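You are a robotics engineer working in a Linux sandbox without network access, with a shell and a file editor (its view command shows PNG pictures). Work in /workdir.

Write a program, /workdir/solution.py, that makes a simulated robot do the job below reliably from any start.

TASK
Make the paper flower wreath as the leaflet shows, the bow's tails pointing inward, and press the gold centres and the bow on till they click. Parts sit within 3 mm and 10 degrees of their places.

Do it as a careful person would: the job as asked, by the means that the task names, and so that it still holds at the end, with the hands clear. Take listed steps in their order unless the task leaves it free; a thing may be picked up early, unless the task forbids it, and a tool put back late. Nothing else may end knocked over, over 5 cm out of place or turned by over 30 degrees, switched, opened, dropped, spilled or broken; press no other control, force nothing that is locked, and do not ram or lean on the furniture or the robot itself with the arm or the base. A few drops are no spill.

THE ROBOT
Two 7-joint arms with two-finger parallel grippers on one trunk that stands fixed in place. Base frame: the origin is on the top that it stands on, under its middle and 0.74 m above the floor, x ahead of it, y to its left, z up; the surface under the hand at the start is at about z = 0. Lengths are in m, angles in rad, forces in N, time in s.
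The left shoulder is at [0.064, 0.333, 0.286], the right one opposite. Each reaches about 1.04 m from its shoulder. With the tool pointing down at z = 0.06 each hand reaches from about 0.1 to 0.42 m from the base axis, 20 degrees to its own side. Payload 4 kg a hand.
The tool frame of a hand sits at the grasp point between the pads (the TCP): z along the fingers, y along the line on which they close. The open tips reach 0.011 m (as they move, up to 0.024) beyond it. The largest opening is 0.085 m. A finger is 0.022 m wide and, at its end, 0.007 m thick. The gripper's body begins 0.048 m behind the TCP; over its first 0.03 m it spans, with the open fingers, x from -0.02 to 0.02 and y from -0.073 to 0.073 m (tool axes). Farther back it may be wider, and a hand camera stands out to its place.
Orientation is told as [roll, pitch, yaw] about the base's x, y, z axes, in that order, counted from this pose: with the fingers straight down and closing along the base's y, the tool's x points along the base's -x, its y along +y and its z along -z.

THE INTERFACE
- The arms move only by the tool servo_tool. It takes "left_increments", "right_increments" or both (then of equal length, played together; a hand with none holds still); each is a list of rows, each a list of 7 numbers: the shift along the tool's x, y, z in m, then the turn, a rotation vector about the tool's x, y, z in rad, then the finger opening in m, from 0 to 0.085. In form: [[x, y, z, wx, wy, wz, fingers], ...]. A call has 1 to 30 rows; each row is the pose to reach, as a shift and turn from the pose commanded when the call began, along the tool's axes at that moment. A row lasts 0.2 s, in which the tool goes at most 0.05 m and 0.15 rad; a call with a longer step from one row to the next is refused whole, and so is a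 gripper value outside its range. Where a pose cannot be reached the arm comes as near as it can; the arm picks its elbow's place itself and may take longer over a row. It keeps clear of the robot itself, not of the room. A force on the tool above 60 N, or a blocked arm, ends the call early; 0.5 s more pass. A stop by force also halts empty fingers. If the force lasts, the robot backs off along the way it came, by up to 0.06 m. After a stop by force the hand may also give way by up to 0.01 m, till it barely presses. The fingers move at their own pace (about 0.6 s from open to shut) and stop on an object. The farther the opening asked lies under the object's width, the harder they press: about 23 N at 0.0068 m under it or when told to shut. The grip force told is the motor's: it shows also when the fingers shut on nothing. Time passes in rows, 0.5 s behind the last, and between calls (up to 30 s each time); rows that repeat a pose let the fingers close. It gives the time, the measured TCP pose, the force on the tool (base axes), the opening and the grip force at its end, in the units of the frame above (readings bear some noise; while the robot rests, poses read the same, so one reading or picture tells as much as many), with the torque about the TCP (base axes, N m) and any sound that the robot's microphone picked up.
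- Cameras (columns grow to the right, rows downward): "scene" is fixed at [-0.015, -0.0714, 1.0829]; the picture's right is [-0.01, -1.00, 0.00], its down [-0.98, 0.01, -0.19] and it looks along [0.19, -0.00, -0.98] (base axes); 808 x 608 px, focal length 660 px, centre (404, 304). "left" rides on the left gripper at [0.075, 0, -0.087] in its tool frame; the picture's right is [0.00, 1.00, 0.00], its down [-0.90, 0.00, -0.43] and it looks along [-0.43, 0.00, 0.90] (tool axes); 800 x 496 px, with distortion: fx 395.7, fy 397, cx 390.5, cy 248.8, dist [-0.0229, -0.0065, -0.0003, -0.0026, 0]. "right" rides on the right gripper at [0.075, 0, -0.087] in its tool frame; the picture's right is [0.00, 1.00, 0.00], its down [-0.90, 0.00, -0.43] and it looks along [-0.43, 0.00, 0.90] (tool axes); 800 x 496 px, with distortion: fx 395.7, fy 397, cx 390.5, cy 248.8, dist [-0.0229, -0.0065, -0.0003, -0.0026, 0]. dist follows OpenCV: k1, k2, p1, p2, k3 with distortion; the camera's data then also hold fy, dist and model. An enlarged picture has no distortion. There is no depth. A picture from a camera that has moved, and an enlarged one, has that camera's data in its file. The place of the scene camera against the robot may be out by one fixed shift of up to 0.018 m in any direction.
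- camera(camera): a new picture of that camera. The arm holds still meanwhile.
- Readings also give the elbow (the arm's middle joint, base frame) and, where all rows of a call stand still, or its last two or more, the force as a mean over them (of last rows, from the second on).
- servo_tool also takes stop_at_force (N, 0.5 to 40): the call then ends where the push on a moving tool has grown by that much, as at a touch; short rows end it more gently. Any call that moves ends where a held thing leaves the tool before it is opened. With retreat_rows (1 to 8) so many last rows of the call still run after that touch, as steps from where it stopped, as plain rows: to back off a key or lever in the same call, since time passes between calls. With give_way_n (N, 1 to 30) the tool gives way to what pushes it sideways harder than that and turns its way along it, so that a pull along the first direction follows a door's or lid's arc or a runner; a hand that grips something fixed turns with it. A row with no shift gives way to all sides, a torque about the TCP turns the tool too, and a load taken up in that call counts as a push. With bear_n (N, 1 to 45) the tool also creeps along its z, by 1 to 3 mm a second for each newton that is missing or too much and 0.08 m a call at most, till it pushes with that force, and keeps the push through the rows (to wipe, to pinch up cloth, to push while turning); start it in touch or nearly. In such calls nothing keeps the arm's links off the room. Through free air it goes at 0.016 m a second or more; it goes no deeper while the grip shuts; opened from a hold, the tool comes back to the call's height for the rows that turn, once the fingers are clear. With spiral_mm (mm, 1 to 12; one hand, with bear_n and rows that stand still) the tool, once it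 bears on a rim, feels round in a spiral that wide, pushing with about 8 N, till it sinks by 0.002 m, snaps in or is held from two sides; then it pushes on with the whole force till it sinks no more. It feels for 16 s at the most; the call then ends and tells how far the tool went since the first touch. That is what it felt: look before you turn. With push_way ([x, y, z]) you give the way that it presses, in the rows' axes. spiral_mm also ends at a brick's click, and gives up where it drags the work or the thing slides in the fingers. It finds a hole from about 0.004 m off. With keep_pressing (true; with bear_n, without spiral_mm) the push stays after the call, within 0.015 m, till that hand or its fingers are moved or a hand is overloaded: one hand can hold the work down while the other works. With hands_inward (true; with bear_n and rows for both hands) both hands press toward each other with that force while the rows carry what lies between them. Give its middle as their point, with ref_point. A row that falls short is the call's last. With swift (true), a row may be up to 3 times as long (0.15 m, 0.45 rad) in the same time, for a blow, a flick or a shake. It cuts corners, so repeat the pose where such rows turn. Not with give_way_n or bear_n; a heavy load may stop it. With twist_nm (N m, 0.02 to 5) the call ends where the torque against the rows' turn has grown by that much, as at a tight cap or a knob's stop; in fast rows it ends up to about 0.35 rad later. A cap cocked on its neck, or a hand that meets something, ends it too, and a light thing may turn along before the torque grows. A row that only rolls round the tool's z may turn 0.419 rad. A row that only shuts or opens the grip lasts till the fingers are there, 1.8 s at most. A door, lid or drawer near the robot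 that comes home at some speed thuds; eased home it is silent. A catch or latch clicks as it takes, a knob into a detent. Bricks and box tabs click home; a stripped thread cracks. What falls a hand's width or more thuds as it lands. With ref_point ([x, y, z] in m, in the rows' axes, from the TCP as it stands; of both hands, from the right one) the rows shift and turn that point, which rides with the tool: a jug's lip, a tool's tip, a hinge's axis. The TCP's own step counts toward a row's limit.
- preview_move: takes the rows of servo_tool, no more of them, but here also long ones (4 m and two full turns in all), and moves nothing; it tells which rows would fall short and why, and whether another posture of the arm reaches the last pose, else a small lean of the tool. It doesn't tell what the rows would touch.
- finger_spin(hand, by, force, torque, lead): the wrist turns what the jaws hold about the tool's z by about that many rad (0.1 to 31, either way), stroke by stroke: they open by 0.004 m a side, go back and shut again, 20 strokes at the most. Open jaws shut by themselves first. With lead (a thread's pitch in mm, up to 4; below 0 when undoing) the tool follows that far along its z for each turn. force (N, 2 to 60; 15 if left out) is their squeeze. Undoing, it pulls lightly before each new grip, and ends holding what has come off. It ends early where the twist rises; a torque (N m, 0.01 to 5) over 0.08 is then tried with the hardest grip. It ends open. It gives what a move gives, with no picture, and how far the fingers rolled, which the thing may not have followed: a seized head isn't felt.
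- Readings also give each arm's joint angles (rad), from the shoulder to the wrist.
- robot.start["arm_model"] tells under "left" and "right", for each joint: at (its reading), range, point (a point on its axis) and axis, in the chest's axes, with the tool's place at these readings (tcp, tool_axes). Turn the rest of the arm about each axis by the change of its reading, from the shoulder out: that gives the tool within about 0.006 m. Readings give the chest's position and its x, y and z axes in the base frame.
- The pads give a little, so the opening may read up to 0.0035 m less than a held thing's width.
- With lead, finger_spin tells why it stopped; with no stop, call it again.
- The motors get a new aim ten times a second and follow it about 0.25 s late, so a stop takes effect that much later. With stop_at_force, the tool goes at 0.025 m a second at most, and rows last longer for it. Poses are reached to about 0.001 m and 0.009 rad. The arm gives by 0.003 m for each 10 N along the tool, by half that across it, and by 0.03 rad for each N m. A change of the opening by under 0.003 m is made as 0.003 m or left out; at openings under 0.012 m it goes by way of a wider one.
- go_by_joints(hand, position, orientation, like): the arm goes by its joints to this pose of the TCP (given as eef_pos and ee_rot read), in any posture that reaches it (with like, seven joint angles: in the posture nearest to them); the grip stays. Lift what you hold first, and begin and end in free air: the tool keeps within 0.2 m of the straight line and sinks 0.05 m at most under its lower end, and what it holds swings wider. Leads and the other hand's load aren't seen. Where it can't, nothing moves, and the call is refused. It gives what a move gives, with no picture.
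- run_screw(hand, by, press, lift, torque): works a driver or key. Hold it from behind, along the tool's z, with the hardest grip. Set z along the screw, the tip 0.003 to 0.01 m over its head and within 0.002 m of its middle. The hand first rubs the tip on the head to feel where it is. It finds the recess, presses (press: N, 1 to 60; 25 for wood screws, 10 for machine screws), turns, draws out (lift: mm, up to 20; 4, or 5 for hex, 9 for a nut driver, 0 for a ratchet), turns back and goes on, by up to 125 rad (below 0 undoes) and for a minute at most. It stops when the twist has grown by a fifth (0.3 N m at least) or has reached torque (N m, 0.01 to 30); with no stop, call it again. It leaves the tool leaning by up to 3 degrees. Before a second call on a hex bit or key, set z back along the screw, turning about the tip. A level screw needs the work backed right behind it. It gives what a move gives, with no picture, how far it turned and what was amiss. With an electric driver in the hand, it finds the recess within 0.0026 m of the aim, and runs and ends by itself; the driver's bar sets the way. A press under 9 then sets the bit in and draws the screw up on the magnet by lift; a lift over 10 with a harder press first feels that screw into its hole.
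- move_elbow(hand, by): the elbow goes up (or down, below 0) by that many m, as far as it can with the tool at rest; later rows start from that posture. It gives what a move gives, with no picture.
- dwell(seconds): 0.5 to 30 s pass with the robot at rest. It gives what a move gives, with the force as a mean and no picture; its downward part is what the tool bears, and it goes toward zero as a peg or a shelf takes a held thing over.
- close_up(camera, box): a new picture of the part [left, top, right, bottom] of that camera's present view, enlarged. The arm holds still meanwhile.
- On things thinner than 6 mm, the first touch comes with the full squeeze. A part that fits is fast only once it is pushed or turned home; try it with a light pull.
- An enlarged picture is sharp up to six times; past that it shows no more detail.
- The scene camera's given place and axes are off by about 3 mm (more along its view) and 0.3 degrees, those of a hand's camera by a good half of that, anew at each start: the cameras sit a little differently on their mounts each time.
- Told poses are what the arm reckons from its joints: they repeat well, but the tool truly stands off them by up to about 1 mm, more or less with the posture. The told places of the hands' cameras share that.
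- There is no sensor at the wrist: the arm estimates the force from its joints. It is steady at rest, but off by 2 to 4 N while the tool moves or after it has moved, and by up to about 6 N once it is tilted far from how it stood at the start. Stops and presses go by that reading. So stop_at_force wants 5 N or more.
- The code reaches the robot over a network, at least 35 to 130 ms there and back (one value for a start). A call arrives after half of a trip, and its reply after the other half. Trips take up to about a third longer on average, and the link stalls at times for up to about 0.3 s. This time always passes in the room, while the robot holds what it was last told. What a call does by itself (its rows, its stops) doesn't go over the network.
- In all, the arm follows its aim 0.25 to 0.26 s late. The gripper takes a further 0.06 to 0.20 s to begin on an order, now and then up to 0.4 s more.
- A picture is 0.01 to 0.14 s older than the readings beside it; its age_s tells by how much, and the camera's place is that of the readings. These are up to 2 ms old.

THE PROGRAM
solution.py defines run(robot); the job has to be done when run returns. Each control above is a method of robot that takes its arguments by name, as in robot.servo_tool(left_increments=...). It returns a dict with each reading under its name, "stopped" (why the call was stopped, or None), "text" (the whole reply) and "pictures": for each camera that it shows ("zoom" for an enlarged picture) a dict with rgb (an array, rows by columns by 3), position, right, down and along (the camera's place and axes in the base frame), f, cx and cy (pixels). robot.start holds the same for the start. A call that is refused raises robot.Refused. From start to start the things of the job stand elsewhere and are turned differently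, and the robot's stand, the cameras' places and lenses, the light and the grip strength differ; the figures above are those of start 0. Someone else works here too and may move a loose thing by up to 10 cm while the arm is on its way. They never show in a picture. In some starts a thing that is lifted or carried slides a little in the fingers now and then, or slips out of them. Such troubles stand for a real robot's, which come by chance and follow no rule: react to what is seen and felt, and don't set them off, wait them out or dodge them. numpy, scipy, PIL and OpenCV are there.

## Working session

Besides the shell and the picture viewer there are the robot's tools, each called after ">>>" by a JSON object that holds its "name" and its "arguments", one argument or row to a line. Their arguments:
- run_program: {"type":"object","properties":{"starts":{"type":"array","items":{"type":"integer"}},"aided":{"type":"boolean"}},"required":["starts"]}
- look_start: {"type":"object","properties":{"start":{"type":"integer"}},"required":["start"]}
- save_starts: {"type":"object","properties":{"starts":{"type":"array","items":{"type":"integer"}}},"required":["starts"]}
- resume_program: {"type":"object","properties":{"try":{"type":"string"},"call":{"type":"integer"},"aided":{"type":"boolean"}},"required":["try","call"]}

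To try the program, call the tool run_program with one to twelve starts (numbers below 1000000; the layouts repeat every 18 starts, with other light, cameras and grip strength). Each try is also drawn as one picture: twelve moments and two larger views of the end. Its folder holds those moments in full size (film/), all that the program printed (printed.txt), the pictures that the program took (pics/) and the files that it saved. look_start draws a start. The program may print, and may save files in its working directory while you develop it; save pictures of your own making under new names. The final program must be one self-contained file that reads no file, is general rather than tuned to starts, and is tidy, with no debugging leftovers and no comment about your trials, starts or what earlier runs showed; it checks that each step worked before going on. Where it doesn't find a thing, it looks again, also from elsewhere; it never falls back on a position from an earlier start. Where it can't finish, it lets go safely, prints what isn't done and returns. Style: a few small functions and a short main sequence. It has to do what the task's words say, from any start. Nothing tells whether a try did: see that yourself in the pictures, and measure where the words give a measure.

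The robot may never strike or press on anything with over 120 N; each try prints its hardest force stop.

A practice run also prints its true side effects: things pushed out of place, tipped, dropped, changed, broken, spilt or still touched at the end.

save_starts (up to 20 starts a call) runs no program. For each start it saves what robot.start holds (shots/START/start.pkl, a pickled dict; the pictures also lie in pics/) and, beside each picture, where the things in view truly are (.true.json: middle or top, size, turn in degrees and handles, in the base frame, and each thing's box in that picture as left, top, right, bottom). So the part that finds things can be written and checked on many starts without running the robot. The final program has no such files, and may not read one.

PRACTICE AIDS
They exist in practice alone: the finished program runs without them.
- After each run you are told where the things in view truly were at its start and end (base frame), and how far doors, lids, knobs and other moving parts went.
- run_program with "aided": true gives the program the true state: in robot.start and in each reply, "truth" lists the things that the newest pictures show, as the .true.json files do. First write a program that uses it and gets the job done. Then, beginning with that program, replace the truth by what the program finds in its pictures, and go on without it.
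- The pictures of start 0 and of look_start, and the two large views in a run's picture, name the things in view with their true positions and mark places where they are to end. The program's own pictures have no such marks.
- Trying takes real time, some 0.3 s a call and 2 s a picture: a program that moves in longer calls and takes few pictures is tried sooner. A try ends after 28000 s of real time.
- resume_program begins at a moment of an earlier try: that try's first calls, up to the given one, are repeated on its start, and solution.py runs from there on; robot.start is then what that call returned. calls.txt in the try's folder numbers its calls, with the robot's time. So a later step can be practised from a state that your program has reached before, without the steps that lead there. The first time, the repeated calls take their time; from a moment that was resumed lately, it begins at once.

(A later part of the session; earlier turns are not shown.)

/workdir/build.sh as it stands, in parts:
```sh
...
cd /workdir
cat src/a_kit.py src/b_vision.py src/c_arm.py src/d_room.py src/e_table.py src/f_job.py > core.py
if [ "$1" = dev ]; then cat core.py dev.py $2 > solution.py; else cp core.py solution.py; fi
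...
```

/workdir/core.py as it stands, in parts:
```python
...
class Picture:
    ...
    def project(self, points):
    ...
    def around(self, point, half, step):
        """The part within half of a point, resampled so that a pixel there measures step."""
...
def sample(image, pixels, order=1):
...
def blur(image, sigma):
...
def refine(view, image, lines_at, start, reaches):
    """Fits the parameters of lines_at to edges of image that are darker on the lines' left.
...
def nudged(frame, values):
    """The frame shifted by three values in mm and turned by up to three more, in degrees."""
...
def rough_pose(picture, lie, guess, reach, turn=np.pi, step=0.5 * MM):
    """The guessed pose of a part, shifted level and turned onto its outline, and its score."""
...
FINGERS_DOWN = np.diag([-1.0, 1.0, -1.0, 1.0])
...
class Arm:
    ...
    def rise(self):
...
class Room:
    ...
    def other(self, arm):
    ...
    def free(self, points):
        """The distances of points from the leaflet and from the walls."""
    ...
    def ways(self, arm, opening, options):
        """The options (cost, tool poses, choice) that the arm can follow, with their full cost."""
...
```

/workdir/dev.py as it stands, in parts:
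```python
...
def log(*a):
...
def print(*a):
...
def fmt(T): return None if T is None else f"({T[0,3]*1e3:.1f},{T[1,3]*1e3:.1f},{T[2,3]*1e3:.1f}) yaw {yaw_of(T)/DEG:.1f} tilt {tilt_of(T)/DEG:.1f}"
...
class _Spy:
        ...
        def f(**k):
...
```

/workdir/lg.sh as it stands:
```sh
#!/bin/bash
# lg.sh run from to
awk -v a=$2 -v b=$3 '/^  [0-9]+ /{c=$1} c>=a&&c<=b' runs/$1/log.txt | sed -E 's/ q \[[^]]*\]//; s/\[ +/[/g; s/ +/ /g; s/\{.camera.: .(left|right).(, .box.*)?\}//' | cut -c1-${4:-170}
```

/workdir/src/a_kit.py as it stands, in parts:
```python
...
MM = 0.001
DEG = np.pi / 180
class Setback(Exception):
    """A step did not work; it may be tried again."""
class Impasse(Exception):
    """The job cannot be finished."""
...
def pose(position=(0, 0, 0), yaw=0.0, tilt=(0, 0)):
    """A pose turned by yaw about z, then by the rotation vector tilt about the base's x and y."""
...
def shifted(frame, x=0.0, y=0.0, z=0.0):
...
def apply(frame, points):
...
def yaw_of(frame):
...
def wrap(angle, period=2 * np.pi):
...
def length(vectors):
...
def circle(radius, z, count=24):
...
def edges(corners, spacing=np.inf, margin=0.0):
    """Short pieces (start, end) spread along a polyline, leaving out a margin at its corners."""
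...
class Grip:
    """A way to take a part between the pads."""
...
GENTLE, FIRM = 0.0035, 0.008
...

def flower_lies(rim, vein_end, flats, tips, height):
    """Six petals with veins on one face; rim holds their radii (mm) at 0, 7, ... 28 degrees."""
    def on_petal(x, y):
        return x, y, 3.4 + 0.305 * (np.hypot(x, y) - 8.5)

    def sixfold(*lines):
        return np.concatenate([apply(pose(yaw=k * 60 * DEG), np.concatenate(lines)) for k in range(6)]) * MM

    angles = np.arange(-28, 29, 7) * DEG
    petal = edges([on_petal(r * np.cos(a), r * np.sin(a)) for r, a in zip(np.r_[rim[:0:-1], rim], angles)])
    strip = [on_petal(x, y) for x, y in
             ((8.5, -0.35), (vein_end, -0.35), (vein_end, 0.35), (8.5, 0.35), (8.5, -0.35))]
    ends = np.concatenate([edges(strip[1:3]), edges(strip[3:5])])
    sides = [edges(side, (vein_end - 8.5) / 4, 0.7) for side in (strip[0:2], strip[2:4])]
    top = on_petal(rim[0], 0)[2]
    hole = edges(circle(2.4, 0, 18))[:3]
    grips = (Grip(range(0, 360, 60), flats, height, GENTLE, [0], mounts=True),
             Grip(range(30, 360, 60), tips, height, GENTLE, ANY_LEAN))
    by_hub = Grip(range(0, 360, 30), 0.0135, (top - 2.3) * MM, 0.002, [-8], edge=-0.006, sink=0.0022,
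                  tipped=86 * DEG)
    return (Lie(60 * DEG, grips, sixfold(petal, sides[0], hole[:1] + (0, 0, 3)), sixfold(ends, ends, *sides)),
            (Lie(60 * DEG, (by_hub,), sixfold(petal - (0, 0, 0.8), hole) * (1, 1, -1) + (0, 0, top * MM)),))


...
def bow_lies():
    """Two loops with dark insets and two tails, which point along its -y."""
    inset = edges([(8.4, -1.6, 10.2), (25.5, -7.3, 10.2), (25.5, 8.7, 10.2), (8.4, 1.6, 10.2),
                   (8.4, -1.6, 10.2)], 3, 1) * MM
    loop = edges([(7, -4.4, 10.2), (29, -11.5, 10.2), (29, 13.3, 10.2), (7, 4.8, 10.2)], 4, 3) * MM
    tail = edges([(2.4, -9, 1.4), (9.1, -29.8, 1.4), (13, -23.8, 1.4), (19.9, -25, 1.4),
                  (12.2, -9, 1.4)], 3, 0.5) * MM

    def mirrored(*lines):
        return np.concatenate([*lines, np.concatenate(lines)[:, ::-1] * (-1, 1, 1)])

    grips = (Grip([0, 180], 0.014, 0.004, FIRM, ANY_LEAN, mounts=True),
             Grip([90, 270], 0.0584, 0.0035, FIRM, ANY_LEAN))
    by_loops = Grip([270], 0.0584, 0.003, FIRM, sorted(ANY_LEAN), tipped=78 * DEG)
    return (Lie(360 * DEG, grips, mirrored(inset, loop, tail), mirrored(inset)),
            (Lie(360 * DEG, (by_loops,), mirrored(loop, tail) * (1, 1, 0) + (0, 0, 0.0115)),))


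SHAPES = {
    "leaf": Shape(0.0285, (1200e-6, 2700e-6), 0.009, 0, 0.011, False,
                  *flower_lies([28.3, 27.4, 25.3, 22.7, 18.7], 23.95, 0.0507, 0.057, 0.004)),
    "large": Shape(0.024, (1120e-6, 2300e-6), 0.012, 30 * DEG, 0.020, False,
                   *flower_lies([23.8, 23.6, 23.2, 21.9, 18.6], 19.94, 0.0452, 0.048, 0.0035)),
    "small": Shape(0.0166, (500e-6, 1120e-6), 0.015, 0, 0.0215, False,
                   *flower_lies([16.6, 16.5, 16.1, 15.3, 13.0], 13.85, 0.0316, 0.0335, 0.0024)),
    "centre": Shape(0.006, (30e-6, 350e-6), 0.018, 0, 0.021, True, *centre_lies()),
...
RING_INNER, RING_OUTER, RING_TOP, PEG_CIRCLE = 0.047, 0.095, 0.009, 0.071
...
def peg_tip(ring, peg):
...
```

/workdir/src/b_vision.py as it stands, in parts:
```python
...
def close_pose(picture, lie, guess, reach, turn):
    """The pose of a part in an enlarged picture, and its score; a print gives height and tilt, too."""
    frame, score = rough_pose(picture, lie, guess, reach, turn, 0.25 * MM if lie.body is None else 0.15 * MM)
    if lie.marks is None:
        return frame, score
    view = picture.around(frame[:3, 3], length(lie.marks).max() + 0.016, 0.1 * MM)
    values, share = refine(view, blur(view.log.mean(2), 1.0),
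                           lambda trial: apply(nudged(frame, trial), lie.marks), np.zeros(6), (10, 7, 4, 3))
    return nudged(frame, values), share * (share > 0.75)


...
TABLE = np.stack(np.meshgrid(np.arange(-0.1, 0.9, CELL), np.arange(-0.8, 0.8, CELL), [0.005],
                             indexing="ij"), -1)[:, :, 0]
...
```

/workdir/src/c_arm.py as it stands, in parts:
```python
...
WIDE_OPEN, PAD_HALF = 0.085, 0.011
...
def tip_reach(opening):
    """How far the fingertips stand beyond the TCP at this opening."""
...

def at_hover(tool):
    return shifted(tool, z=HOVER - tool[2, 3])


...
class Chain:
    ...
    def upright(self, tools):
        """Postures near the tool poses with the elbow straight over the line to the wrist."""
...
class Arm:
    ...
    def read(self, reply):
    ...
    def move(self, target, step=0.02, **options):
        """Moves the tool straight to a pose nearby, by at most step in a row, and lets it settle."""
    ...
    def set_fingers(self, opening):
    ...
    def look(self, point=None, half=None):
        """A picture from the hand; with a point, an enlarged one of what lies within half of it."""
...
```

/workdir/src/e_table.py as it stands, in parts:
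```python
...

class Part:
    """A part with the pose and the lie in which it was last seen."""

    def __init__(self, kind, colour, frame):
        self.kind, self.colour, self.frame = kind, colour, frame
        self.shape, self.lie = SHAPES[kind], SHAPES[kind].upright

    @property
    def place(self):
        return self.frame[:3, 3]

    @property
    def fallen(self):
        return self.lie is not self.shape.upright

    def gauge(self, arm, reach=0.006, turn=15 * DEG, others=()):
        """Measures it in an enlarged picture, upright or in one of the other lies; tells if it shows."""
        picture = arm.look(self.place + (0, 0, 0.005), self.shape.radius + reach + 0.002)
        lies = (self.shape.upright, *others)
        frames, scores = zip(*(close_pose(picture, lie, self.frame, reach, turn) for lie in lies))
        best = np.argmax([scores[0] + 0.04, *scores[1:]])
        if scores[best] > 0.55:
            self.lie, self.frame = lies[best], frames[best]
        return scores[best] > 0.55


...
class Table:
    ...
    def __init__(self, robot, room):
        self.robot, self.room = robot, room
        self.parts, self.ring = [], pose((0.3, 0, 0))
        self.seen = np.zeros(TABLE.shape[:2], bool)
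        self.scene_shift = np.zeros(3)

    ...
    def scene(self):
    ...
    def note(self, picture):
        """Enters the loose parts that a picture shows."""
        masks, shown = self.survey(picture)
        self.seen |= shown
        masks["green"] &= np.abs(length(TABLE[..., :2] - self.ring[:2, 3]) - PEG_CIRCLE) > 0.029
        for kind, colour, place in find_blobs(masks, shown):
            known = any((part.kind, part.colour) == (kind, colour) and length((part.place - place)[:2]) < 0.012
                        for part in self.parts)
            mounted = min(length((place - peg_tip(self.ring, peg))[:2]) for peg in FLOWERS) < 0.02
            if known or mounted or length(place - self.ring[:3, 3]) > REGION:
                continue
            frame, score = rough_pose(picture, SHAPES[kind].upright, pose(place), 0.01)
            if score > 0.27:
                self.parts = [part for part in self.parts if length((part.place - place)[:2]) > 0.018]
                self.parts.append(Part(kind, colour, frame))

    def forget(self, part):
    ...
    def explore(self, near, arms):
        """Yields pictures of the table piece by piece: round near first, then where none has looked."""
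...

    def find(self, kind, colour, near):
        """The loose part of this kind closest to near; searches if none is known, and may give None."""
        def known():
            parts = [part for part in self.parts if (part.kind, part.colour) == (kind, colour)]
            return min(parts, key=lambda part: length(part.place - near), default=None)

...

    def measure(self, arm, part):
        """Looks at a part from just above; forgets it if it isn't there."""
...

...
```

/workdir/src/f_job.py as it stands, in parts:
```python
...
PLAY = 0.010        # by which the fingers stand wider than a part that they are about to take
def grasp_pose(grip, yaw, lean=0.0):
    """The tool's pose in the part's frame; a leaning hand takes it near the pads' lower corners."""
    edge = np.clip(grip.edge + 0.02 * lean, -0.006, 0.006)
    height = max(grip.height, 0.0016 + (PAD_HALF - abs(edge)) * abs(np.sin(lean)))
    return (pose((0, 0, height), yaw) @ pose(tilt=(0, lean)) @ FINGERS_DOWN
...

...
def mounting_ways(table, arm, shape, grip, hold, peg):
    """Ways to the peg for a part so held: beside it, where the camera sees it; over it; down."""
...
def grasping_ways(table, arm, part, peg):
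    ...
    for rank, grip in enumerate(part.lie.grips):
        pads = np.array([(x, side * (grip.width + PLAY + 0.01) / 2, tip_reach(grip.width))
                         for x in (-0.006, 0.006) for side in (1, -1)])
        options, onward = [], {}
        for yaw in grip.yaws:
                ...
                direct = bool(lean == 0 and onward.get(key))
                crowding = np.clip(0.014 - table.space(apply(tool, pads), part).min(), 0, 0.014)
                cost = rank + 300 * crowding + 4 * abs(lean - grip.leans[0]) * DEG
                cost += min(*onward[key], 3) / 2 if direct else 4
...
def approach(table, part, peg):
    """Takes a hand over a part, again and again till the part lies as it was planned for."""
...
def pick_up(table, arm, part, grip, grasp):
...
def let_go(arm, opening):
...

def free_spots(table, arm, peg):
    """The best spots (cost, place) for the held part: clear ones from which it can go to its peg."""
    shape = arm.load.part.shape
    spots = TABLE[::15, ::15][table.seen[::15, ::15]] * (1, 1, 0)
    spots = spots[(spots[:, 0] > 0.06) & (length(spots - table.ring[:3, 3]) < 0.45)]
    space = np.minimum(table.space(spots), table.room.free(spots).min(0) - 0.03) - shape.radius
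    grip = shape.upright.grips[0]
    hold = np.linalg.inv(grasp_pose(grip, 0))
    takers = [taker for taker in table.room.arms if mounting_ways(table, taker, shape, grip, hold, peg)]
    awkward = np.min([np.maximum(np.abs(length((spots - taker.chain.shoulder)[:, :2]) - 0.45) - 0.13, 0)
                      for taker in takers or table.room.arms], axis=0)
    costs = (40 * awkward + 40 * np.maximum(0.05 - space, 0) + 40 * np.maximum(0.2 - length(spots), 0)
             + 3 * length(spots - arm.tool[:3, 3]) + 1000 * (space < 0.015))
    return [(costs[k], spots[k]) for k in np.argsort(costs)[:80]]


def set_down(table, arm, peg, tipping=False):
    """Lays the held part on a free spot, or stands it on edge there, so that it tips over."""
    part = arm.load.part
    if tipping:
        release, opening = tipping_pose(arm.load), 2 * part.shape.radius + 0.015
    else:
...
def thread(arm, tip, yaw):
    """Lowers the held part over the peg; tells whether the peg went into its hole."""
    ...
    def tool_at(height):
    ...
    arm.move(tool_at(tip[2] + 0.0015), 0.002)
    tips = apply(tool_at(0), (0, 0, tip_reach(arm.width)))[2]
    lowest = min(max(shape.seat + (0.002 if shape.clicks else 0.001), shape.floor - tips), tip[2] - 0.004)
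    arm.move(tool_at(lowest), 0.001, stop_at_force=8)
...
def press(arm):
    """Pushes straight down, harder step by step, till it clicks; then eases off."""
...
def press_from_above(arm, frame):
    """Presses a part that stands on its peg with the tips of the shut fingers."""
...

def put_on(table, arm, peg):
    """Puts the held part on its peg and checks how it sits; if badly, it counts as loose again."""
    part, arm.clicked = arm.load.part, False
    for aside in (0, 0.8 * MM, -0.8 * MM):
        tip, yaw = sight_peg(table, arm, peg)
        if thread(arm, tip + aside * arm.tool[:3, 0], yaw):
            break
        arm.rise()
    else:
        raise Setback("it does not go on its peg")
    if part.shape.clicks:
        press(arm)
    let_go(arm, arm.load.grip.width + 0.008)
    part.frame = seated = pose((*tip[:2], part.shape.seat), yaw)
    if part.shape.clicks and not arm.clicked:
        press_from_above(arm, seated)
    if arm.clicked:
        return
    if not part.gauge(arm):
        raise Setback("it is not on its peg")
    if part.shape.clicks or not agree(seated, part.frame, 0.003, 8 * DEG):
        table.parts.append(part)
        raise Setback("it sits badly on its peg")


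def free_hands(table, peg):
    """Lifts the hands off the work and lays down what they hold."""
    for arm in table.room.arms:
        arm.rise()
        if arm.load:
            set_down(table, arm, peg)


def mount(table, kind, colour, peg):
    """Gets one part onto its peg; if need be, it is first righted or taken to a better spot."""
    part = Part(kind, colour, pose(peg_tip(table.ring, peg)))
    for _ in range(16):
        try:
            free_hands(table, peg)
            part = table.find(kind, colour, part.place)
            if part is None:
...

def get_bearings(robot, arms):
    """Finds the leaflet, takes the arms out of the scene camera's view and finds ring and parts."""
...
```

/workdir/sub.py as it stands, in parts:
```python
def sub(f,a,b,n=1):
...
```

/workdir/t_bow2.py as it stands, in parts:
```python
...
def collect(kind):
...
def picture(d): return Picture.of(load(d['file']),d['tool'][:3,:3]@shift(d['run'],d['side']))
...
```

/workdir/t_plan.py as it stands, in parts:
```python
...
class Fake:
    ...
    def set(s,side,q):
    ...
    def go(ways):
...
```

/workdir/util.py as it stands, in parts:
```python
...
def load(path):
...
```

View /workdir/v/a.png

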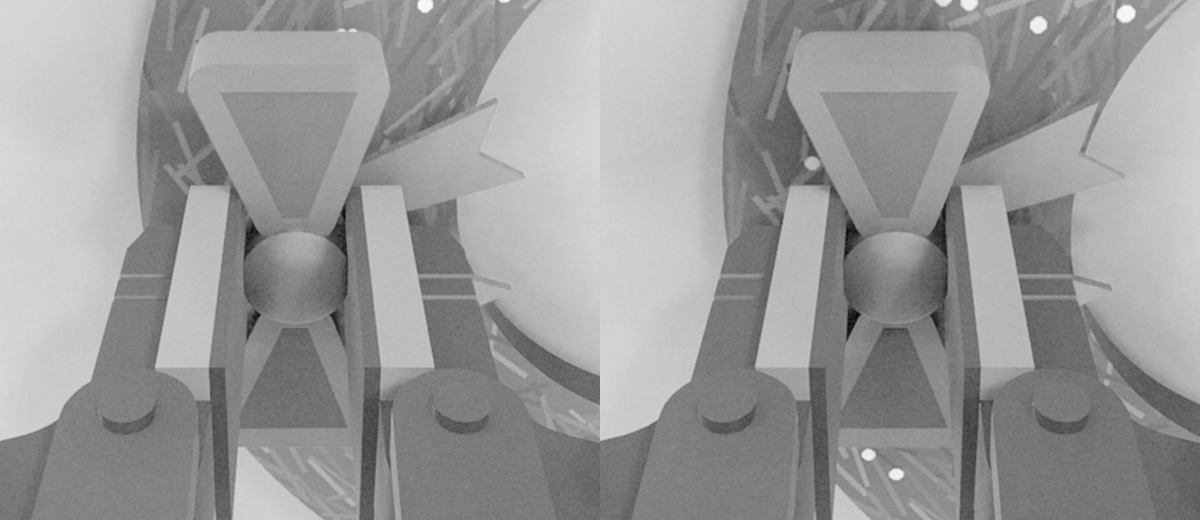

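```bash
cd /workdir && cat > t_bow5.py <<'EOF'
from t_bow3 import *
D=collect('bow'); lie=SHAPES['bow'].upright
for d in D: d['p']=picture(d)
np.set_printoptions(precision=2,suppress=True,linewidth=250)
CH=np.array((0,1.,0),'f4')
def model(t,i):
    inset=edges([(i[0],i[1],10.2),(i[2],i[3],10.2),(i[2],i[4],10.2),(i[0],i[5],10.2),(i[0],i[1],10.2)],3,1)*MM
    tail=edges([(*t[0:2],t[10]),(*t[2:4],t[10]),(*t[4:6],t[10]),(*t[6:8],t[10]),(*t[8:10],t[10])],4,0.8)*MM
    L=np.concatenate([inset,tail]); return np.concatenate([L,L[:,::-1]*(-1,1,1)])
t0=np.array([5.4,-18,9.1,-29.8,13,-23.8,19.9,-25,15.3,-15.5,1.4]); i0=np.array([8.4,-1.6,25.5,-7.3,8.7,1.6])
M=model(t0,i0); n=len(M)//2; print(n)
R=[]
for d in D:
    if d['held']: continue
    p=d['p']; f,_=rough_pose(p,lie,d['guess'],0.006,15*DEG,0.25*MM); f=pose(f[:3,3],yaw_of(f))
    view=p.around(f[:3,3],0.05,0.1*MM); im=blur(view.log@CH,1.5)
    nud=lambda v:nudged(f,np.r_[v[:3],0,0,v[3]])
    v,s=refine(view,blur(view.log.mean(2),1.5),lambda v:apply(nud(v),lie.marks),np.zeros(4),(14,10,7,4,3)); g=nud(v)
    pixels=view.project(apply(g,M)); along=pixels[:,1]-pixels[:,0]; nn=along[:,::-1]*[-1,1]/length(along)[:,None]
    off=np.arange(-13,13.01,0.125); pr=sample(im,pixels[:,:1]+off[:,None]*nn[:,None],3); rise=pr[:,16:]-pr[:,:-16]
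    r=off[8:-8][rise.argmax(1)]; R.append(r); print(d['run'],round(g[2,3]*1e3,1),round(s,2),round(wrap(yaw_of(g)-yaw_of(d['tool']@FINGERS_DOWN))/DEG),r[18:n],r[n+18:])
EOF
python t_bow5.py
```

```text
28
012_start11 0.3 1.0 0 [ 8.    7.38  6.88 -0.12 -1.88  2.38  3.25 -1.5  -2.62 -3.25] [ 4.12  3.75  3.25  2.   -0.25  2.12  4.75  1.5   0.62 -1.  ]
012_start12 -0.3 1.0 179 [ 3.88  3.88  3.25  1.75 -0.62  1.38  4.    2.12  0.75 -0.25] [  7.5    7.12   6.88  -0.38  -2.25   0.62   4.12 -11.5   -7.75  -3.75]
012_start13 -0.2 1.0 179 [ 4.88  4.12  3.62  2.12 -0.12  2.75  4.75  1.75  0.88 -0.5 ] [ 8.    7.62  7.12  0.   -2.    1.88  3.62 -1.5  -2.62 -3.75]
012_start14 0.3 1.0 179 [ 4.5   4.25  4.    1.88 -0.5   2.88  4.88  1.5   0.12 -0.62] [ 7.62  7.12  6.88  0.38 -1.12  1.38  4.   -1.62 -2.38 -3.5 ]
012_start15 0.5 1.0 -180 [ 4.62  4.38  3.62  1.38 -0.88  2.12  4.75  1.5   0.38 -1.  ] [ 7.5   7.12  6.62  0.12 -1.88  0.75  3.38 -1.25 -2.   -3.38]
012_start17 0.1 1.0 -179 [ 4.38  3.88  3.25  1.5  -0.62  1.75  4.38  2.    0.62 -0.38] [ 7.62  7.12  7.   -0.12 -2.25  1.    3.   -1.38 -2.88 -3.12]
012_start5 -0.6 1.0 0 [ 8.38  8.    7.88 -0.38 -2.25  0.    3.38 -1.62 -2.62 -3.25] [3.88 3.25 2.88 3.   0.62 1.5  3.62 3.38 2.   0.62]
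012_start5 -0.7 1.0 1 [ 7.62  7.5   7.   -0.62 -2.62  3.25  6.12  2.12 -5.62 -2.88] [ 3.62  3.25  2.75  2.12 -0.25  1.12  3.5   2.12  1.12 -0.12]
012_start6 0.9 1.0 -180 [ 5.12  4.38  4.38  1.25 -1.12  2.38  5.    1.   -0.12 -1.25] [ 7.    6.75  6.25  0.62 -1.    5.88  5.62 -2.38 -1.62 -0.88]
012_start8 0.1 1.0 -179 [ 4.88  4.62  4.25  1.   -1.12  1.5   4.12  1.25  0.12 -1.12] [  7.     6.5    6.     0.5   -1.38   0.62  12.   -12.    -2.5   -2.88]
012_start8 -0.2 1.0 -180 [ 5.25  4.62  4.12  1.   -1.38  1.88  4.25  0.88 -0.12 -1.25] [ 6.62  6.25  5.62  0.25 -1.62  0.75  2.62 -1.   -2.12 -3.25]
012_start9 -0.9 1.0 0 [ 7.5   7.    6.62  0.   -1.75  1.75  4.25 -2.   -2.38 -3.25] [ 4.    3.75  3.38  2.12 -0.25  2.25  4.88  1.12  0.38 -1.  ]
022_start16 1.0 1.0 0 [ 7.62  7.25  6.88  0.   -1.5   3.5   3.62 -1.12 -1.38 -3.25] [ 4.25  4.    3.75  1.75 -0.75  2.12  4.88  1.12  0.25 -0.75]
022_start19 0.7 1.0 179 [ 4.5   4.38  4.    1.5  -0.62  2.12  4.75  1.5   0.5  -0.5 ] [ 7.5   7.12  6.62  0.12 -1.88  1.    3.12 -1.12 -2.12 -3.5 ]
022_start20 -0.5 1.0 -1 [ 7.75  7.38  6.75  0.12 -1.62  1.12 11.   -2.38 -1.62 -3.75] [ 3.75  3.62  3.12  1.88 -0.5   2.    4.12  1.75  0.75 -0.62]
022_start22 -0.7 1.0 -1 [ 8.    7.62  7.25 -0.38 -2.12  1.62 -9.75 -7.    3.25 -3.5 ] [ 4.    3.62  3.    2.12 -0.12  1.88  3.88  1.62  0.75 -0.5 ]
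022_start22 -0.6 0.69 -1 [ 5.75  5.12  4.25 -2.5  -3.62  3.5   0.62  0.88  0.   -1.25] [ 3.88  3.12  2.62 -1.5  -3.38 -2.38  0.    2.88  1.62  0.25]
022_start23 0.7 1.0 0 [ 8.25  7.88  7.38  0.62 -0.88  6.25  2.38 -0.62 -1.   -1.62] [ 4.75  4.5   3.88  2.12 -0.25  1.62  4.12  3.    1.88  0.62]
022_start23 0.7 1.0 -1 [ 7.5   7.    6.62  0.25 -1.62  2.88  4.38 -1.12 -2.5  -2.5 ] [ 4.75  4.12  3.75  1.25 -1.    1.75  4.25  1.38  0.   -0.75]
022_start24 0.1 1.0 180 [ 3.62  3.25  3.    2.62  0.38  1.5   4.    2.    1.   -0.12] [  7.88   7.75   7.12  -0.88  -2.5    7.12  -5.62 -10.12  -8.62  12.  ]
022_start24 0.1 1.0 180 [ 4.12  3.62  3.12  2.5   0.12  1.5   4.38  2.    0.75 -0.25] [ 7.75  7.5   7.12 -1.   -2.62  4.5   7.5  -2.   -2.88 -3.12]
022_start27 -2.0 1.0 0 [ 7.25  6.88  6.38 -0.38 -2.25  3.5   2.88 -1.62 -2.75 -3.75] [ 3.88  3.25  3.    1.75 -0.38  1.38  4.75  1.5   0.38 -0.62]
022_start27 -1.5 0.67 0 [ 5.12  4.38  3.75 -2.38 -4.25  2.12  5.5   1.5   0.38 -1.25] [ 3.38  3.    2.75 -1.75 -3.62 -2.88 -0.75  2.25  1.12  0.  ]
022_start27 -1.6 0.69 -2 [ 5.5   4.62  4.   -2.62 -4.    3.38  1.5   1.62 -0.25 -1.25] [ 3.38  2.75  2.75 -1.5  -3.25 -2.38  0.12  2.38  1.25 -0.12]
022_start27 -1.2 0.67 -1 [ 5.25  4.38  3.62 -2.12 -4.5   0.12  1.75  1.5   6.75  2.62] [ 2.62  3.62  3.62 -1.25 -3.5  -1.88  0.12  2.62  1.38  0.25]
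022_start27 -1.7 0.64 -2 [ 6.38  5.88  5.25 -2.5  -4.25  2.75  2.5   0.62 -0.62 -2.38] [ 2.88  2.12  1.   -0.38 -2.38 -3.38 -0.75  3.25  1.88  0.62]
022_start29 0.5 1.0 0 [ 7.62  7.25  6.75  0.25 -1.75  1.5   4.25 -1.5  -2.38 -3.25] [ 4.5   4.12  3.75  1.62 -0.62  2.    4.62  1.   -0.25 -1.12]
022_start7 0.3 1.0 -178 [ 4.5   3.75  3.5   1.75 -0.62  1.75  4.38  1.12  0.12 -1.12] [ 7.12  6.62  6.25  0.   -1.88  0.88  3.75 -1.5  -2.38 -3.62]
```

```bash
cd /workdir && for r in 022_start27:318:334 012_start12:326:344 022_start22:283:312; do IFS=: read a b c <<< "$r"; echo $a; ./lg.sh $a $b $c 200 | grep -E " (se|go) " | sed -E 's/\[[^]]*\] w/w/' | cut -c1-120; done
```

```text
022_start27
 318 t490 se l [306.2 -312.1 47.7] w 23.5 g 0.0 F [0.2, 0.4, 0.6] 
 319 t492 se l [306.5 -312.6 27.4] w 23.5 g 0.0 F [0.1, -1.1, 1.1] 
 320 t494 se l [306.5 -312.7 27.7] w 13.5 g 31.1 F [-0.1, -1.0, 1.6] 
 321 t496 se l [306.5 -312.4 75. ] w 13.5 g 31.0 F [0.1, -0.1, -1.7] 
 322 t503 go l [342. -116. 75.] w 13.5 g 30.9 F [0.1, -0.2, -1.2] 
 325 t506 go l [199.6 -230. 74.3] w 13.5 g 30.1 F [1.5, 1.3, -1.4] 
 326 t507 se l [200.4 -229.7 43.1] w 13.5 g 30.1 F [-0.1, 0.8, 0.3] 
 327 t510 se l [200.6 -230. 28.2] w 13.5 g 30.5 F [0.7, 0.6, 0.5] 
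 328 t511 se l [200.6 -230. 28.1] w 22.4 g 0.1 F [0.1, -0.2, 0.7] 
 329 t513 se l [200.7 -229.7 75.2] w 22.4 g 0.0 F [0.2, 0.3, -1.3] 
 330 t514 se l [200.7 -229.7 75.1] w 22.4 g 0.0 F [0.4, 0.4, -1.4] 
 331 t515 go l [199.6 -229.7 75. ] w 22.4 g 0.1 F [0.3, 0.7, -1.3] 
 334 t517 se l [199.9 -230.5 47. ] w 22.4 g 0.1 F [-0.3, 0.5, -0.7] 
012_start12
 326 t505 se l [242.8 -39.7 47.8] w 24.2 g 0.1 F [0.4, 1.6, -0.8] 
 327 t507 se l [243. -40.2 27.7] w 24.2 g 0.1 F [1.2, 1.8, -0.6] 
 328 t508 se l [243. -40.2 27.8] w 13.7 g 19.6 F [1.1, 1.9, -0.2] 
 329 t510 se l [242.8 -40. 75. ] w 13.7 g 19.4 F [1.6, 1.0, -1.6] 
 330 t517 go l [346.8 140. 74.8] w 13.7 g 20.4 F [0.3, 1.4, -1.4] 
 333 t519 se l [347. 93.9 74.9] w 13.7 g 19.9 F [0.1, 1.6, -0.8] 
 334 t521 se l [347.2 94.1 51.9] w 14.0 g 20.7 F [0.5, 1.8, -0.4] 
 336 t523 se l [347.4 94.7 46.8] w 14.0 g 20.0 F [0.2, 1.1, 0.2] 
 337 t526 se l [347.3 95.2 39.3] w 14.0 g 20.5 F [0.9, 1.5, -0.1] 
 339 t527 se l [347.4 95. 37.7] w 14.0 g 20.3 F [1.1, 1.4, 1.4] 
 340 t529 se l [347.5 95. 37.5] w 14.0 g 20.4 F [0.4, 1.8, 5.3] 
 341 t530 se l [347.3 95.1 36.6] w 14.0 g 20.5 F [-0.1, 2.5, 7.0] {'heard': 'snap'}
 342 t531 se l [347.3 95.1 36.6] w 14.0 g 20.8 F [1.3, 1.5, -0.2] 
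 343 t533 se l [347.3 95.1 36.6] w 21.8 g 0.0 F [1.3, 1.4, -0.5] 
 344 t535 se l [346.9 94.7 75.4] w 21.8 g 0.0 F [-0.1, 2.3, -1.1] 
022_start22
 284 t434 se l [138.2 -220. 47.3] w 24.1 g 0.1 F [0.8, 1.2, 0.4] 
 285 t436 se l [138.2 -219.7 28. ] w 24.1 g 0.1 F [0.4, 1.1, 1.0] 
 286 t438 se l [138.2 -219.7 28. ] w 13.3 g 23.1 F [0.4, 1.1, 1.1] 
 287 t440 se l [137.5 -220.2 75.6] w 13.3 g 23.5 F [1.0, 1.0, -0.5] 
 288 t442 go l [333.4 -56.9 74.8] w 13.3 g 23.1 F [0.3, 0.2, 0.2] 
 291 t444 go l [289.6 -199.9 74.5] w 13.3 g 23.3 F [0.2, 1.0, -0.4] 
 292 t446 se l [289.8 -199.8 43.3] w 13.6 g 23.5 F [0.2, 0.9, 1.8] 
 293 t448 se l [289.9 -200.2 28.3] w 13.3 g 23.5 F [-0.9, 0.9, 1.3] 
 294 t450 se l [289.8 -200.3 28.4] w 22.4 g 0.0 F [-0.7, 1.0, 1.4] 
 295 t452 se l [289.5 -200.1 74.8] w 22.4 g 0.1 F [0.8, 1.0, -0.2] 
 296 t453 se l [289.5 -200. 74.7] w 22.4 g 0.1 F [0.8, 1.0, -0.2] 
 297 t454 go l [289.5 -200. 74.7] w 22.4 g 0.1 F [0.9, 1.0, -0.2] 
 300 t456 se l [290.4 -202.6 47.2] w 22.4 g 0.1 F [-0.4, 1.1, 0.2] 
 301 t458 se l [290.2 -202.7 27.6] w 22.4 g 0.0 F [-0.4, 1.0, 0.2] 
 302 t460 se l [290.2 -202.8 27.8] w 13.6 g 28.4 F [-0.4, 0.9, 0.5] 
 303 t462 se l [290.5 -202.2 74.8] w 13.6 g 28.1 F [-0.7, -0.1, 0.1] 
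 304 t464 go l [334.7 -57.3 75.4] w 13.6 g 28.2 F [-0.8, 0.1, 0.8] 
 307 t466 se l [334.4 -13.6 74.8] w 13.6 g 27.9 F [0.2, 0.1, 0.6] 
 308 t467 se l [333.7 -12.9 51.6] w 13.6 g 28.4 F [0.1, -0.2, 1.3] 
 310 t469 se l [333.7 -13.4 48.4] w 13.6 g 28.5 F [0.1, 0.1, 0.7] 
 311 t471 se l [333.5 -13.7 41. ] w 13.6 g 27.9 F [-0.3, -0.7, 2.5] 
```

```bash
cd /workdir && cp -r src src_bak2 && python - <<'EOF'
from sub import sub
# grips
sub('a_kit.py','def flower_lies(rim, vein_end, flats, tips, height):','def flower_lies(rim, vein_end, flats, tips):')
sub('a_kit.py','flats, height, GENTLE','flats, 0.0012, GENTLE')
sub('a_kit.py','tips, height, GENTLE','tips, 0.002, GENTLE')
sub('a_kit.py','0.0507, 0.057, 0.004)','0.0507, 0.057)')
sub('a_kit.py','0.0452, 0.048, 0.0035)','0.0452, 0.048)')
sub('a_kit.py','0.0316, 0.0335, 0.0024)','0.0316, 0.0335)')
sub('a_kit.py','0.014, 0.004, FIRM','0.014, 0.003, GENTLE')
sub('a_kit.py','0.0584, 0.0035, FIRM','0.0584, 0.0035, GENTLE')
sub('a_kit.py','Grip([270], 0.0584, 0.003, FIRM','Grip([270], 0.0584, 0.003, GENTLE')
sub('f_job.py','0.0016 + (PAD_HALF','0.0012 + (PAD_HALF')
sub('f_job.py','''    tips = apply(tool_at(0), (0, 0, tip_reach(arm.width)))[2]
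''','''    tips = apply(tool_at(0), fingertips(arm.width))[:, 2].min()
''')
sub('f_job.py','''        pads = np.array([(x, side * (grip.width + PLAY + 0.01) / 2, tip_reach(grip.width))
                         for x in (-0.006, 0.006) for side in (1, -1)])
''','')
sub('f_job.py','''                crowding = np.clip(0.014 - table.space(apply(tool, pads), part).min(), 0, 0.014)
''','''                space = table.space(apply(tool, fingertips(grip.width + PLAY)), part).min()
                crowding = np.clip(0.01 - space, 0, 0.014)
''')
sub('c_arm.py','''def at_hover(tool):''','''def fingertips(opening):
    """The outer corners of the fingertips in the tool frame."""
    return np.array(list(product((-PAD_HALF, PAD_HALF), (-opening / 2 - 0.007, opening / 2 + 0.007),
                                 [tip_reach(opening)])))


def at_hover(tool):''')
sub('b_vision.py','blur(view.log.mean(2), 1.0),\n','blur(view.log.mean(2), 1.4),\n')
s=open('src/f_job.py').read()
a=s.index('def free_spots'); b=s.index('def set_down')
s=s[:a]+'''def free_spots(table, arm, peg):
    """The best spots (cost, place) for the held part: clear ones from which it can go to its peg."""
    shape = arm.load.part.shape
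    spots = TABLE[::15, ::15][table.seen[::15, ::15]] * (1, 1, 0)
    space = np.minimum(table.space(spots), table.room.free(spots).min(0) - 0.03) - shape.radius
    costs = 40 * np.maximum(0.05 - space, 0) + 3 * length(spots - arm.tool[:3, 3])
    usable = (space > 0.015) & (spots[:, 0] > 0.06) & (length(spots - table.ring[:3, 3]) < 0.45)
    grip = shape.upright.grips[0]
    grasp = grasp_pose(grip, 0)
    options = [(0, [pose(spots[k], yaw * DEG) @ grasp], k) for k in np.flatnonzero(usable) for yaw in (0, 180)]
    takers = [taker for taker in table.room.arms
              if mounting_ways(table, taker, shape, grip, np.linalg.inv(grasp), peg)]
    onward = np.full(len(spots), 10.0)
    for taker in takers:
        for way in table.room.ways(taker, grip.width + PLAY, options):
            onward[way.choice] = min(onward[way.choice], way.cost)
    costs += 2 * onward + 1000 * ~usable
    return [(costs[k], spots[k]) for k in np.argsort(costs)[:80]]


'''+s[b:]
a=s.index('def put_on'); b=s.index('def get_bearings')
s=s[:a]+'''def put_on(table, arm, peg):
    """Puts the held part on its peg and measures how it sits there; tells whether it clicked."""
    part, arm.clicked = arm.load.part, False
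    for aside in (0, 0.8 * MM, -0.8 * MM):
        tip, yaw = sight_peg(table, arm, peg)
        if thread(arm, tip + aside * arm.tool[:3, 0], yaw):
            break
        arm.rise()
    else:
        raise Setback("it does not go on its peg")
    if part.shape.clicks:
        press(arm)
    let_go(arm, arm.load.grip.width + 0.008)
    part.frame = pose((*tip[:2], part.shape.seat), yaw)
    if part.shape.clicks and not arm.clicked:
        press_from_above(arm, part.frame)
    if not arm.clicked and not part.gauge(arm):
        raise Setback("it is not on its peg")
    table.parts.append(part)
    return arm.clicked


def slide(table, part, goal, opening):
    """Bears on a part with the fingertips and takes it along to a pose on the same level."""
    start = pose(part.place * (1, 1, 0), yaw_of(part.frame))
    radial = np.arctan2(*(part.place - table.ring[:3, 3])[1::-1])
    options = []
    for yaw in np.arange(0, 360, 30) * DEG:
        tool = pose(start[:3, 3] + (0, 0, 0.002 + tip_reach(opening)), radial + yaw) @ FINGERS_DOWN
        options.append((2 * abs(np.cos(yaw)), [at_hover(tool), tool, goal @ np.linalg.inv(start) @ tool], tool))
    way = table.room.go([way for arm in table.room.arms for way in table.room.ways(arm, opening, options)])
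    arm = way.arm
    table.forget(part)
    arm.move(shifted(way.choice, z=part.place[2] + 0.015))
    arm.move(way.choice, 0.002, stop_at_force=5)
    arm.move(goal @ np.linalg.inv(start) @ arm.aim, 0.0025, bear_n=4)
    arm.aim, part.frame = arm.tool, goal
    arm.rise()


def free_hands(table, peg):
    """Lifts the hands off the work and lays down what they hold."""
    for arm in table.room.arms:
        arm.rise()
        if arm.load:
            set_down(table, arm, peg)


def advance(table, part, peg):
    """Does what a loose part needs next; tells whether it is now as the leaflet shows it."""
    shape, off_peg = part.shape, part.place - peg_tip(table.ring, peg)
    threaded = length(off_peg[:2]) < 0.004 and not part.fallen
    if threaded and not shape.clicks:
        turn = wrap(yaw_of(table.ring) + shape.yaw - yaw_of(part.frame), shape.upright.period)
        if abs(turn) < 8 * DEG and part.place[2] < shape.seat + 0.003:
            return True
        slide(table, part, pose(part.place * (1, 1, 0), yaw_of(part.frame) + turn), 0.01)
    elif not threaded and (spot := table.off_the_ring(part)) is not None:
        slide(table, part, pose(spot, yaw_of(part.frame)), 0.0)
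    else:
        arm, grip, grasp, direct = approach(table, part, peg)
        pick_up(table, arm, part, grip, grasp)
        if direct:
            return put_on(table, arm, peg)
        set_down(table, arm, peg, tipping=part.fallen)
    return False


def mount(table, kind, colour, peg):
    """Gets one part onto its peg, whatever it takes: clearing, righting or moving it first."""
    part = None
    for _ in range(20):
        try:
            free_hands(table, peg)
            if part not in table.parts:
                part = table.find(kind, colour, peg_tip(table.ring, peg), part)
            if advance(table, part, peg):
                table.forget(part)
                table.mounted.append(part)
                return
        except Setback as reason:
            print(f"Trouble with the {colour} {kind}: {reason}.")
    raise Impasse(f"the {colour} {kind} could not be put on")


'''+s[b:]
open('src/f_job.py','w').write(s)

s=open('src/e_table.py').read()
a=s.index('    def find(self'); b=s.index('    def measure')
s=s[:a]+'''    def look_round(self, part):
        """Looks closely round a part's last place, where it may lie aslant or on top of something."""
        middle = np.array([*part.place[:2], 0.008])
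        arm = self.view(middle, self.room.arms)
        self.note(arm.look())
        picture = arm.look(middle, part.shape.radius + 0.04)
        taken = [other.place for other in self.mounted if other.kind == part.kind]
        taken += [other.place for other in self.parts if other.colour != part.colour]
        finds = [(*rough_pose(picture, lie, pose(middle + (x, y, 0), 0, slant), 0.012), lie)
                 for lie, x, y, slant in product((part.shape.upright, *part.shape.fallen), WINDOWS, WINDOWS, SLANTS)]
        finds = [find for find in finds if all(length((find[0][:3, 3] - place)[:2]) > 0.005 for place in taken)]
        for frame, _, _ in sorted(finds, key=lambda find: -find[1])[:4]:
            found = Part(part.kind, part.colour, frame)
            if found.gauge(arm, 0.004, 30 * DEG, part.shape.fallen):
                self.enter(found)
                return

    def find(self, kind, colour, near, lost):
        """The loose part of this kind closest to near, or to where one was lost; searches for it."""
        def known():
            parts = [part for part in self.parts if (part.kind, part.colour) == (kind, colour)]
            return min(parts, key=lambda part: length(part.place - near), default=None)

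        if lost:
            near = lost.place
            if lost.shape.upright.marks is not None and length(near - self.ring[:3, 3]) < RING_OUTER + 0.05:
                self.look_round(lost)
        if not known():
            self.note(self.scene())
        search = self.explore(near, self.room.arms)
        while not known():
            picture = next(search, None)
            if picture is None:
                raise Impasse(f"the {colour} {kind} is nowhere to be seen")
            self.note(picture)
        return known()

'''+s[b:]
s=s.rstrip('\n')+'''

    def off_the_ring(self, part):
        """For a part that lies on the ring or too near it to be taken, a spot nearby; else None."""
        middle, outward = self.ring[:3, 3] * (1, 1, 0), (part.place - self.ring[:3, 3]) * (1, 1, 0)
        if length(outward) < PEG_CIRCLE:
            return middle if length(outward) > RING_INNER - part.shape.radius - 0.012 else None
        if length(outward) < RING_OUTER + part.shape.radius + 0.003:
            return middle + outward / length(outward) * (RING_OUTER + part.shape.radius + 0.02)
        return None


'''
open('src/e_table.py','w').write(s)
sub('e_table.py','''                self.parts = [part for part in self.parts if length((part.place - place)[:2]) > 0.018]
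                self.parts.append(Part(kind, colour, frame))
''','''                self.enter(Part(kind, colour, frame))

    def enter(self, part):
        self.parts = [other for other in self.parts if length((other.place - part.place)[:2]) > 0.018] + [part]
''')
sub('e_table.py','self.parts, self.ring = [], pose((0.3, 0, 0))','self.parts, self.mounted, self.ring = [], [], pose((0.3, 0, 0))')
sub('e_table.py','''class Part:''','''WINDOWS = (-0.023, 0, 0.023)        # round the place where a part was lost
SLANTS = [(0, 0), *circle(20 * DEG, 0, 6)[:-1, :2]]


class Part:''')
EOF
cat > x6.py <<'EOF'

# experiment: drop flowers over the ring
_sp=sight_peg; _dropped=set(); _rng=[]
def sight_peg(table,arm,peg):
    r=_sp(table,arm,peg); p=arm.load.part; key=(p.kind,peg)
    if not _rng: _rng.append(np.random.default_rng(int(abs(table.ring[0,3])*1e7)))
    g=_rng[0]
    if key not in _dropped and p.kind in DROP:
        _dropped.add(key); u=g.choice([0,0.3,0.5,0.7,1,1.3]); tip=r[0]
        here=(arm.tool@arm.load.hold)[:3,3]; off=(tip-here)*(1-u)*(1,1,0)
        T=shifted(arm.aim,*off); tilt=g.normal(0,12*DEG,2)*(u>0); T[:3,:3]=pose(tilt=tilt)[:3,:3]@T[:3,:3]; 
        if u==0: T=shifted(T@pose(yaw=g.choice([-1,1])*g.uniform(12,28)*DEG),z=-0.02)
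        arm.move(T); print('drop',key,u,(tilt/DEG).round()); arm.set_fingers(arm.load.grip.width+0.006)
    return r
DROP=('leaf','large','small')
_sl=slide
def slide(table,part,goal,opening):
    print('slide',part.kind,'fallen' if part.fallen else '',f'r {length((part.place-table.ring[:3,3])[:2])*1e3:.0f}',fmt(part.frame),'twist' if opening else ''); _sl(table,part,goal,opening)
_ro2=rough_pose
def rough_pose(p,s,g,*a): return (_ro if a==(0.012,) and abs(g[2,3]-0.008)<1e-9 else _ro2)(p,s,g,*a)
EOF
./build.sh dev x6.py && for i in 10 28 6 1; do timeout 500 python t_plan.py $i & done; wait
```

```text
Traceback (most recent call last):
  File "/workdir/t_plan.py", line 70, in <module>
    sim(*map(int,a.split(':')))
    ~~~^^^^^^^^^^^^^^^^^^^^^^^^
  File "/workdir/t_plan.py", line 59, in sim
    try: mount(tb,*st); ok=True
         ~~~~~^^^^^^^^
  File "<string>", line 1325, in mount
  File "<string>", line 1307, in advance
  File "<string>", line 1284, in slide
  File "<string>", line 699, in move
  File "/workdir/t_plan.py", line 17, in servo_tool
    (name,rows),=k.items(); side=name.split('_')[0]; q=np.array(s.r[side+'_joint angles']); T=s.ch[side].forward(q[None])[2][0]
    ^^^^^^^^^^^^
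ValueError: too many values to unpack (expected 1)
Traceback (most recent call last):
  File "/workdir/t_plan.py", line 70, in <module>
    sim(*map(int,a.split(':')))
    ~~~^^^^^^^^^^^^^^^^^^^^^^^^
  File "/workdir/t_plan.py", line 59, in sim
    try: mount(tb,*st); ok=True
         ~~~~~^^^^^^^^
  File "<string>", line 1325, in mount
  File "<string>", line 1307, in advance
  File "<string>", line 1284, in slide
  File "<string>", line 699, in move
  File "/workdir/t_plan.py", line 17, in servo_tool
    (name,rows),=k.items(); side=name.split('_')[0]; q=np.array(s.r[side+'_joint angles']); T=s.ch[side].forward(q[None])[2][0]
    ^^^^^^^^^^^^
ValueError: too many values to unpack (expected 1)
Traceback (most recent call last):
  File "/workdir/t_plan.py", line 70, in <module>
    sim(*map(int,a.split(':')))
    ~~~^^^^^^^^^^^^^^^^^^^^^^^^
  File "/workdir/t_plan.py", line 59, in sim
    try: mount(tb,*st); ok=True
         ~~~~~^^^^^^^^
  File "<string>", line 1325, in mount
  File "<string>", line 1307, in advance
  File "<string>", line 1284, in slide
  File "<string>", line 699, in move
  File "/workdir/t_plan.py", line 17, in servo_tool
    (name,rows),=k.items(); side=name.split('_')[0]; q=np.array(s.r[side+'_joint angles']); T=s.ch[side].forward(q[None])[2][0]
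    ^^^^^^^^^^^^
ValueError: too many values to unpack (expected 1)
Traceback (most recent call last):
  File "/workdir/t_plan.py", line 70, in <module>
    sim(*map(int,a.split(':')))
    ~~~^^^^^^^^^^^^^^^^^^^^^^^^
  File "/workdir/t_plan.py", line 59, in sim
    try: mount(tb,*st); ok=True
         ~~~~~^^^^^^^^
  File "<string>", line 1325, in mount
  File "<string>", line 1307, in advance
  File "<string>", line 1284, in slide
  File "<string>", line 699, in move
  File "/workdir/t_plan.py", line 17, in servo_tool
    (name,rows),=k.items(); side=name.split('_')[0]; q=np.array(s.r[side+'_joint angles']); T=s.ch[side].forward(q[None])[2][0]
    ^^^^^^^^^^^^
ValueError: too many values to unpack (expected 1)
```

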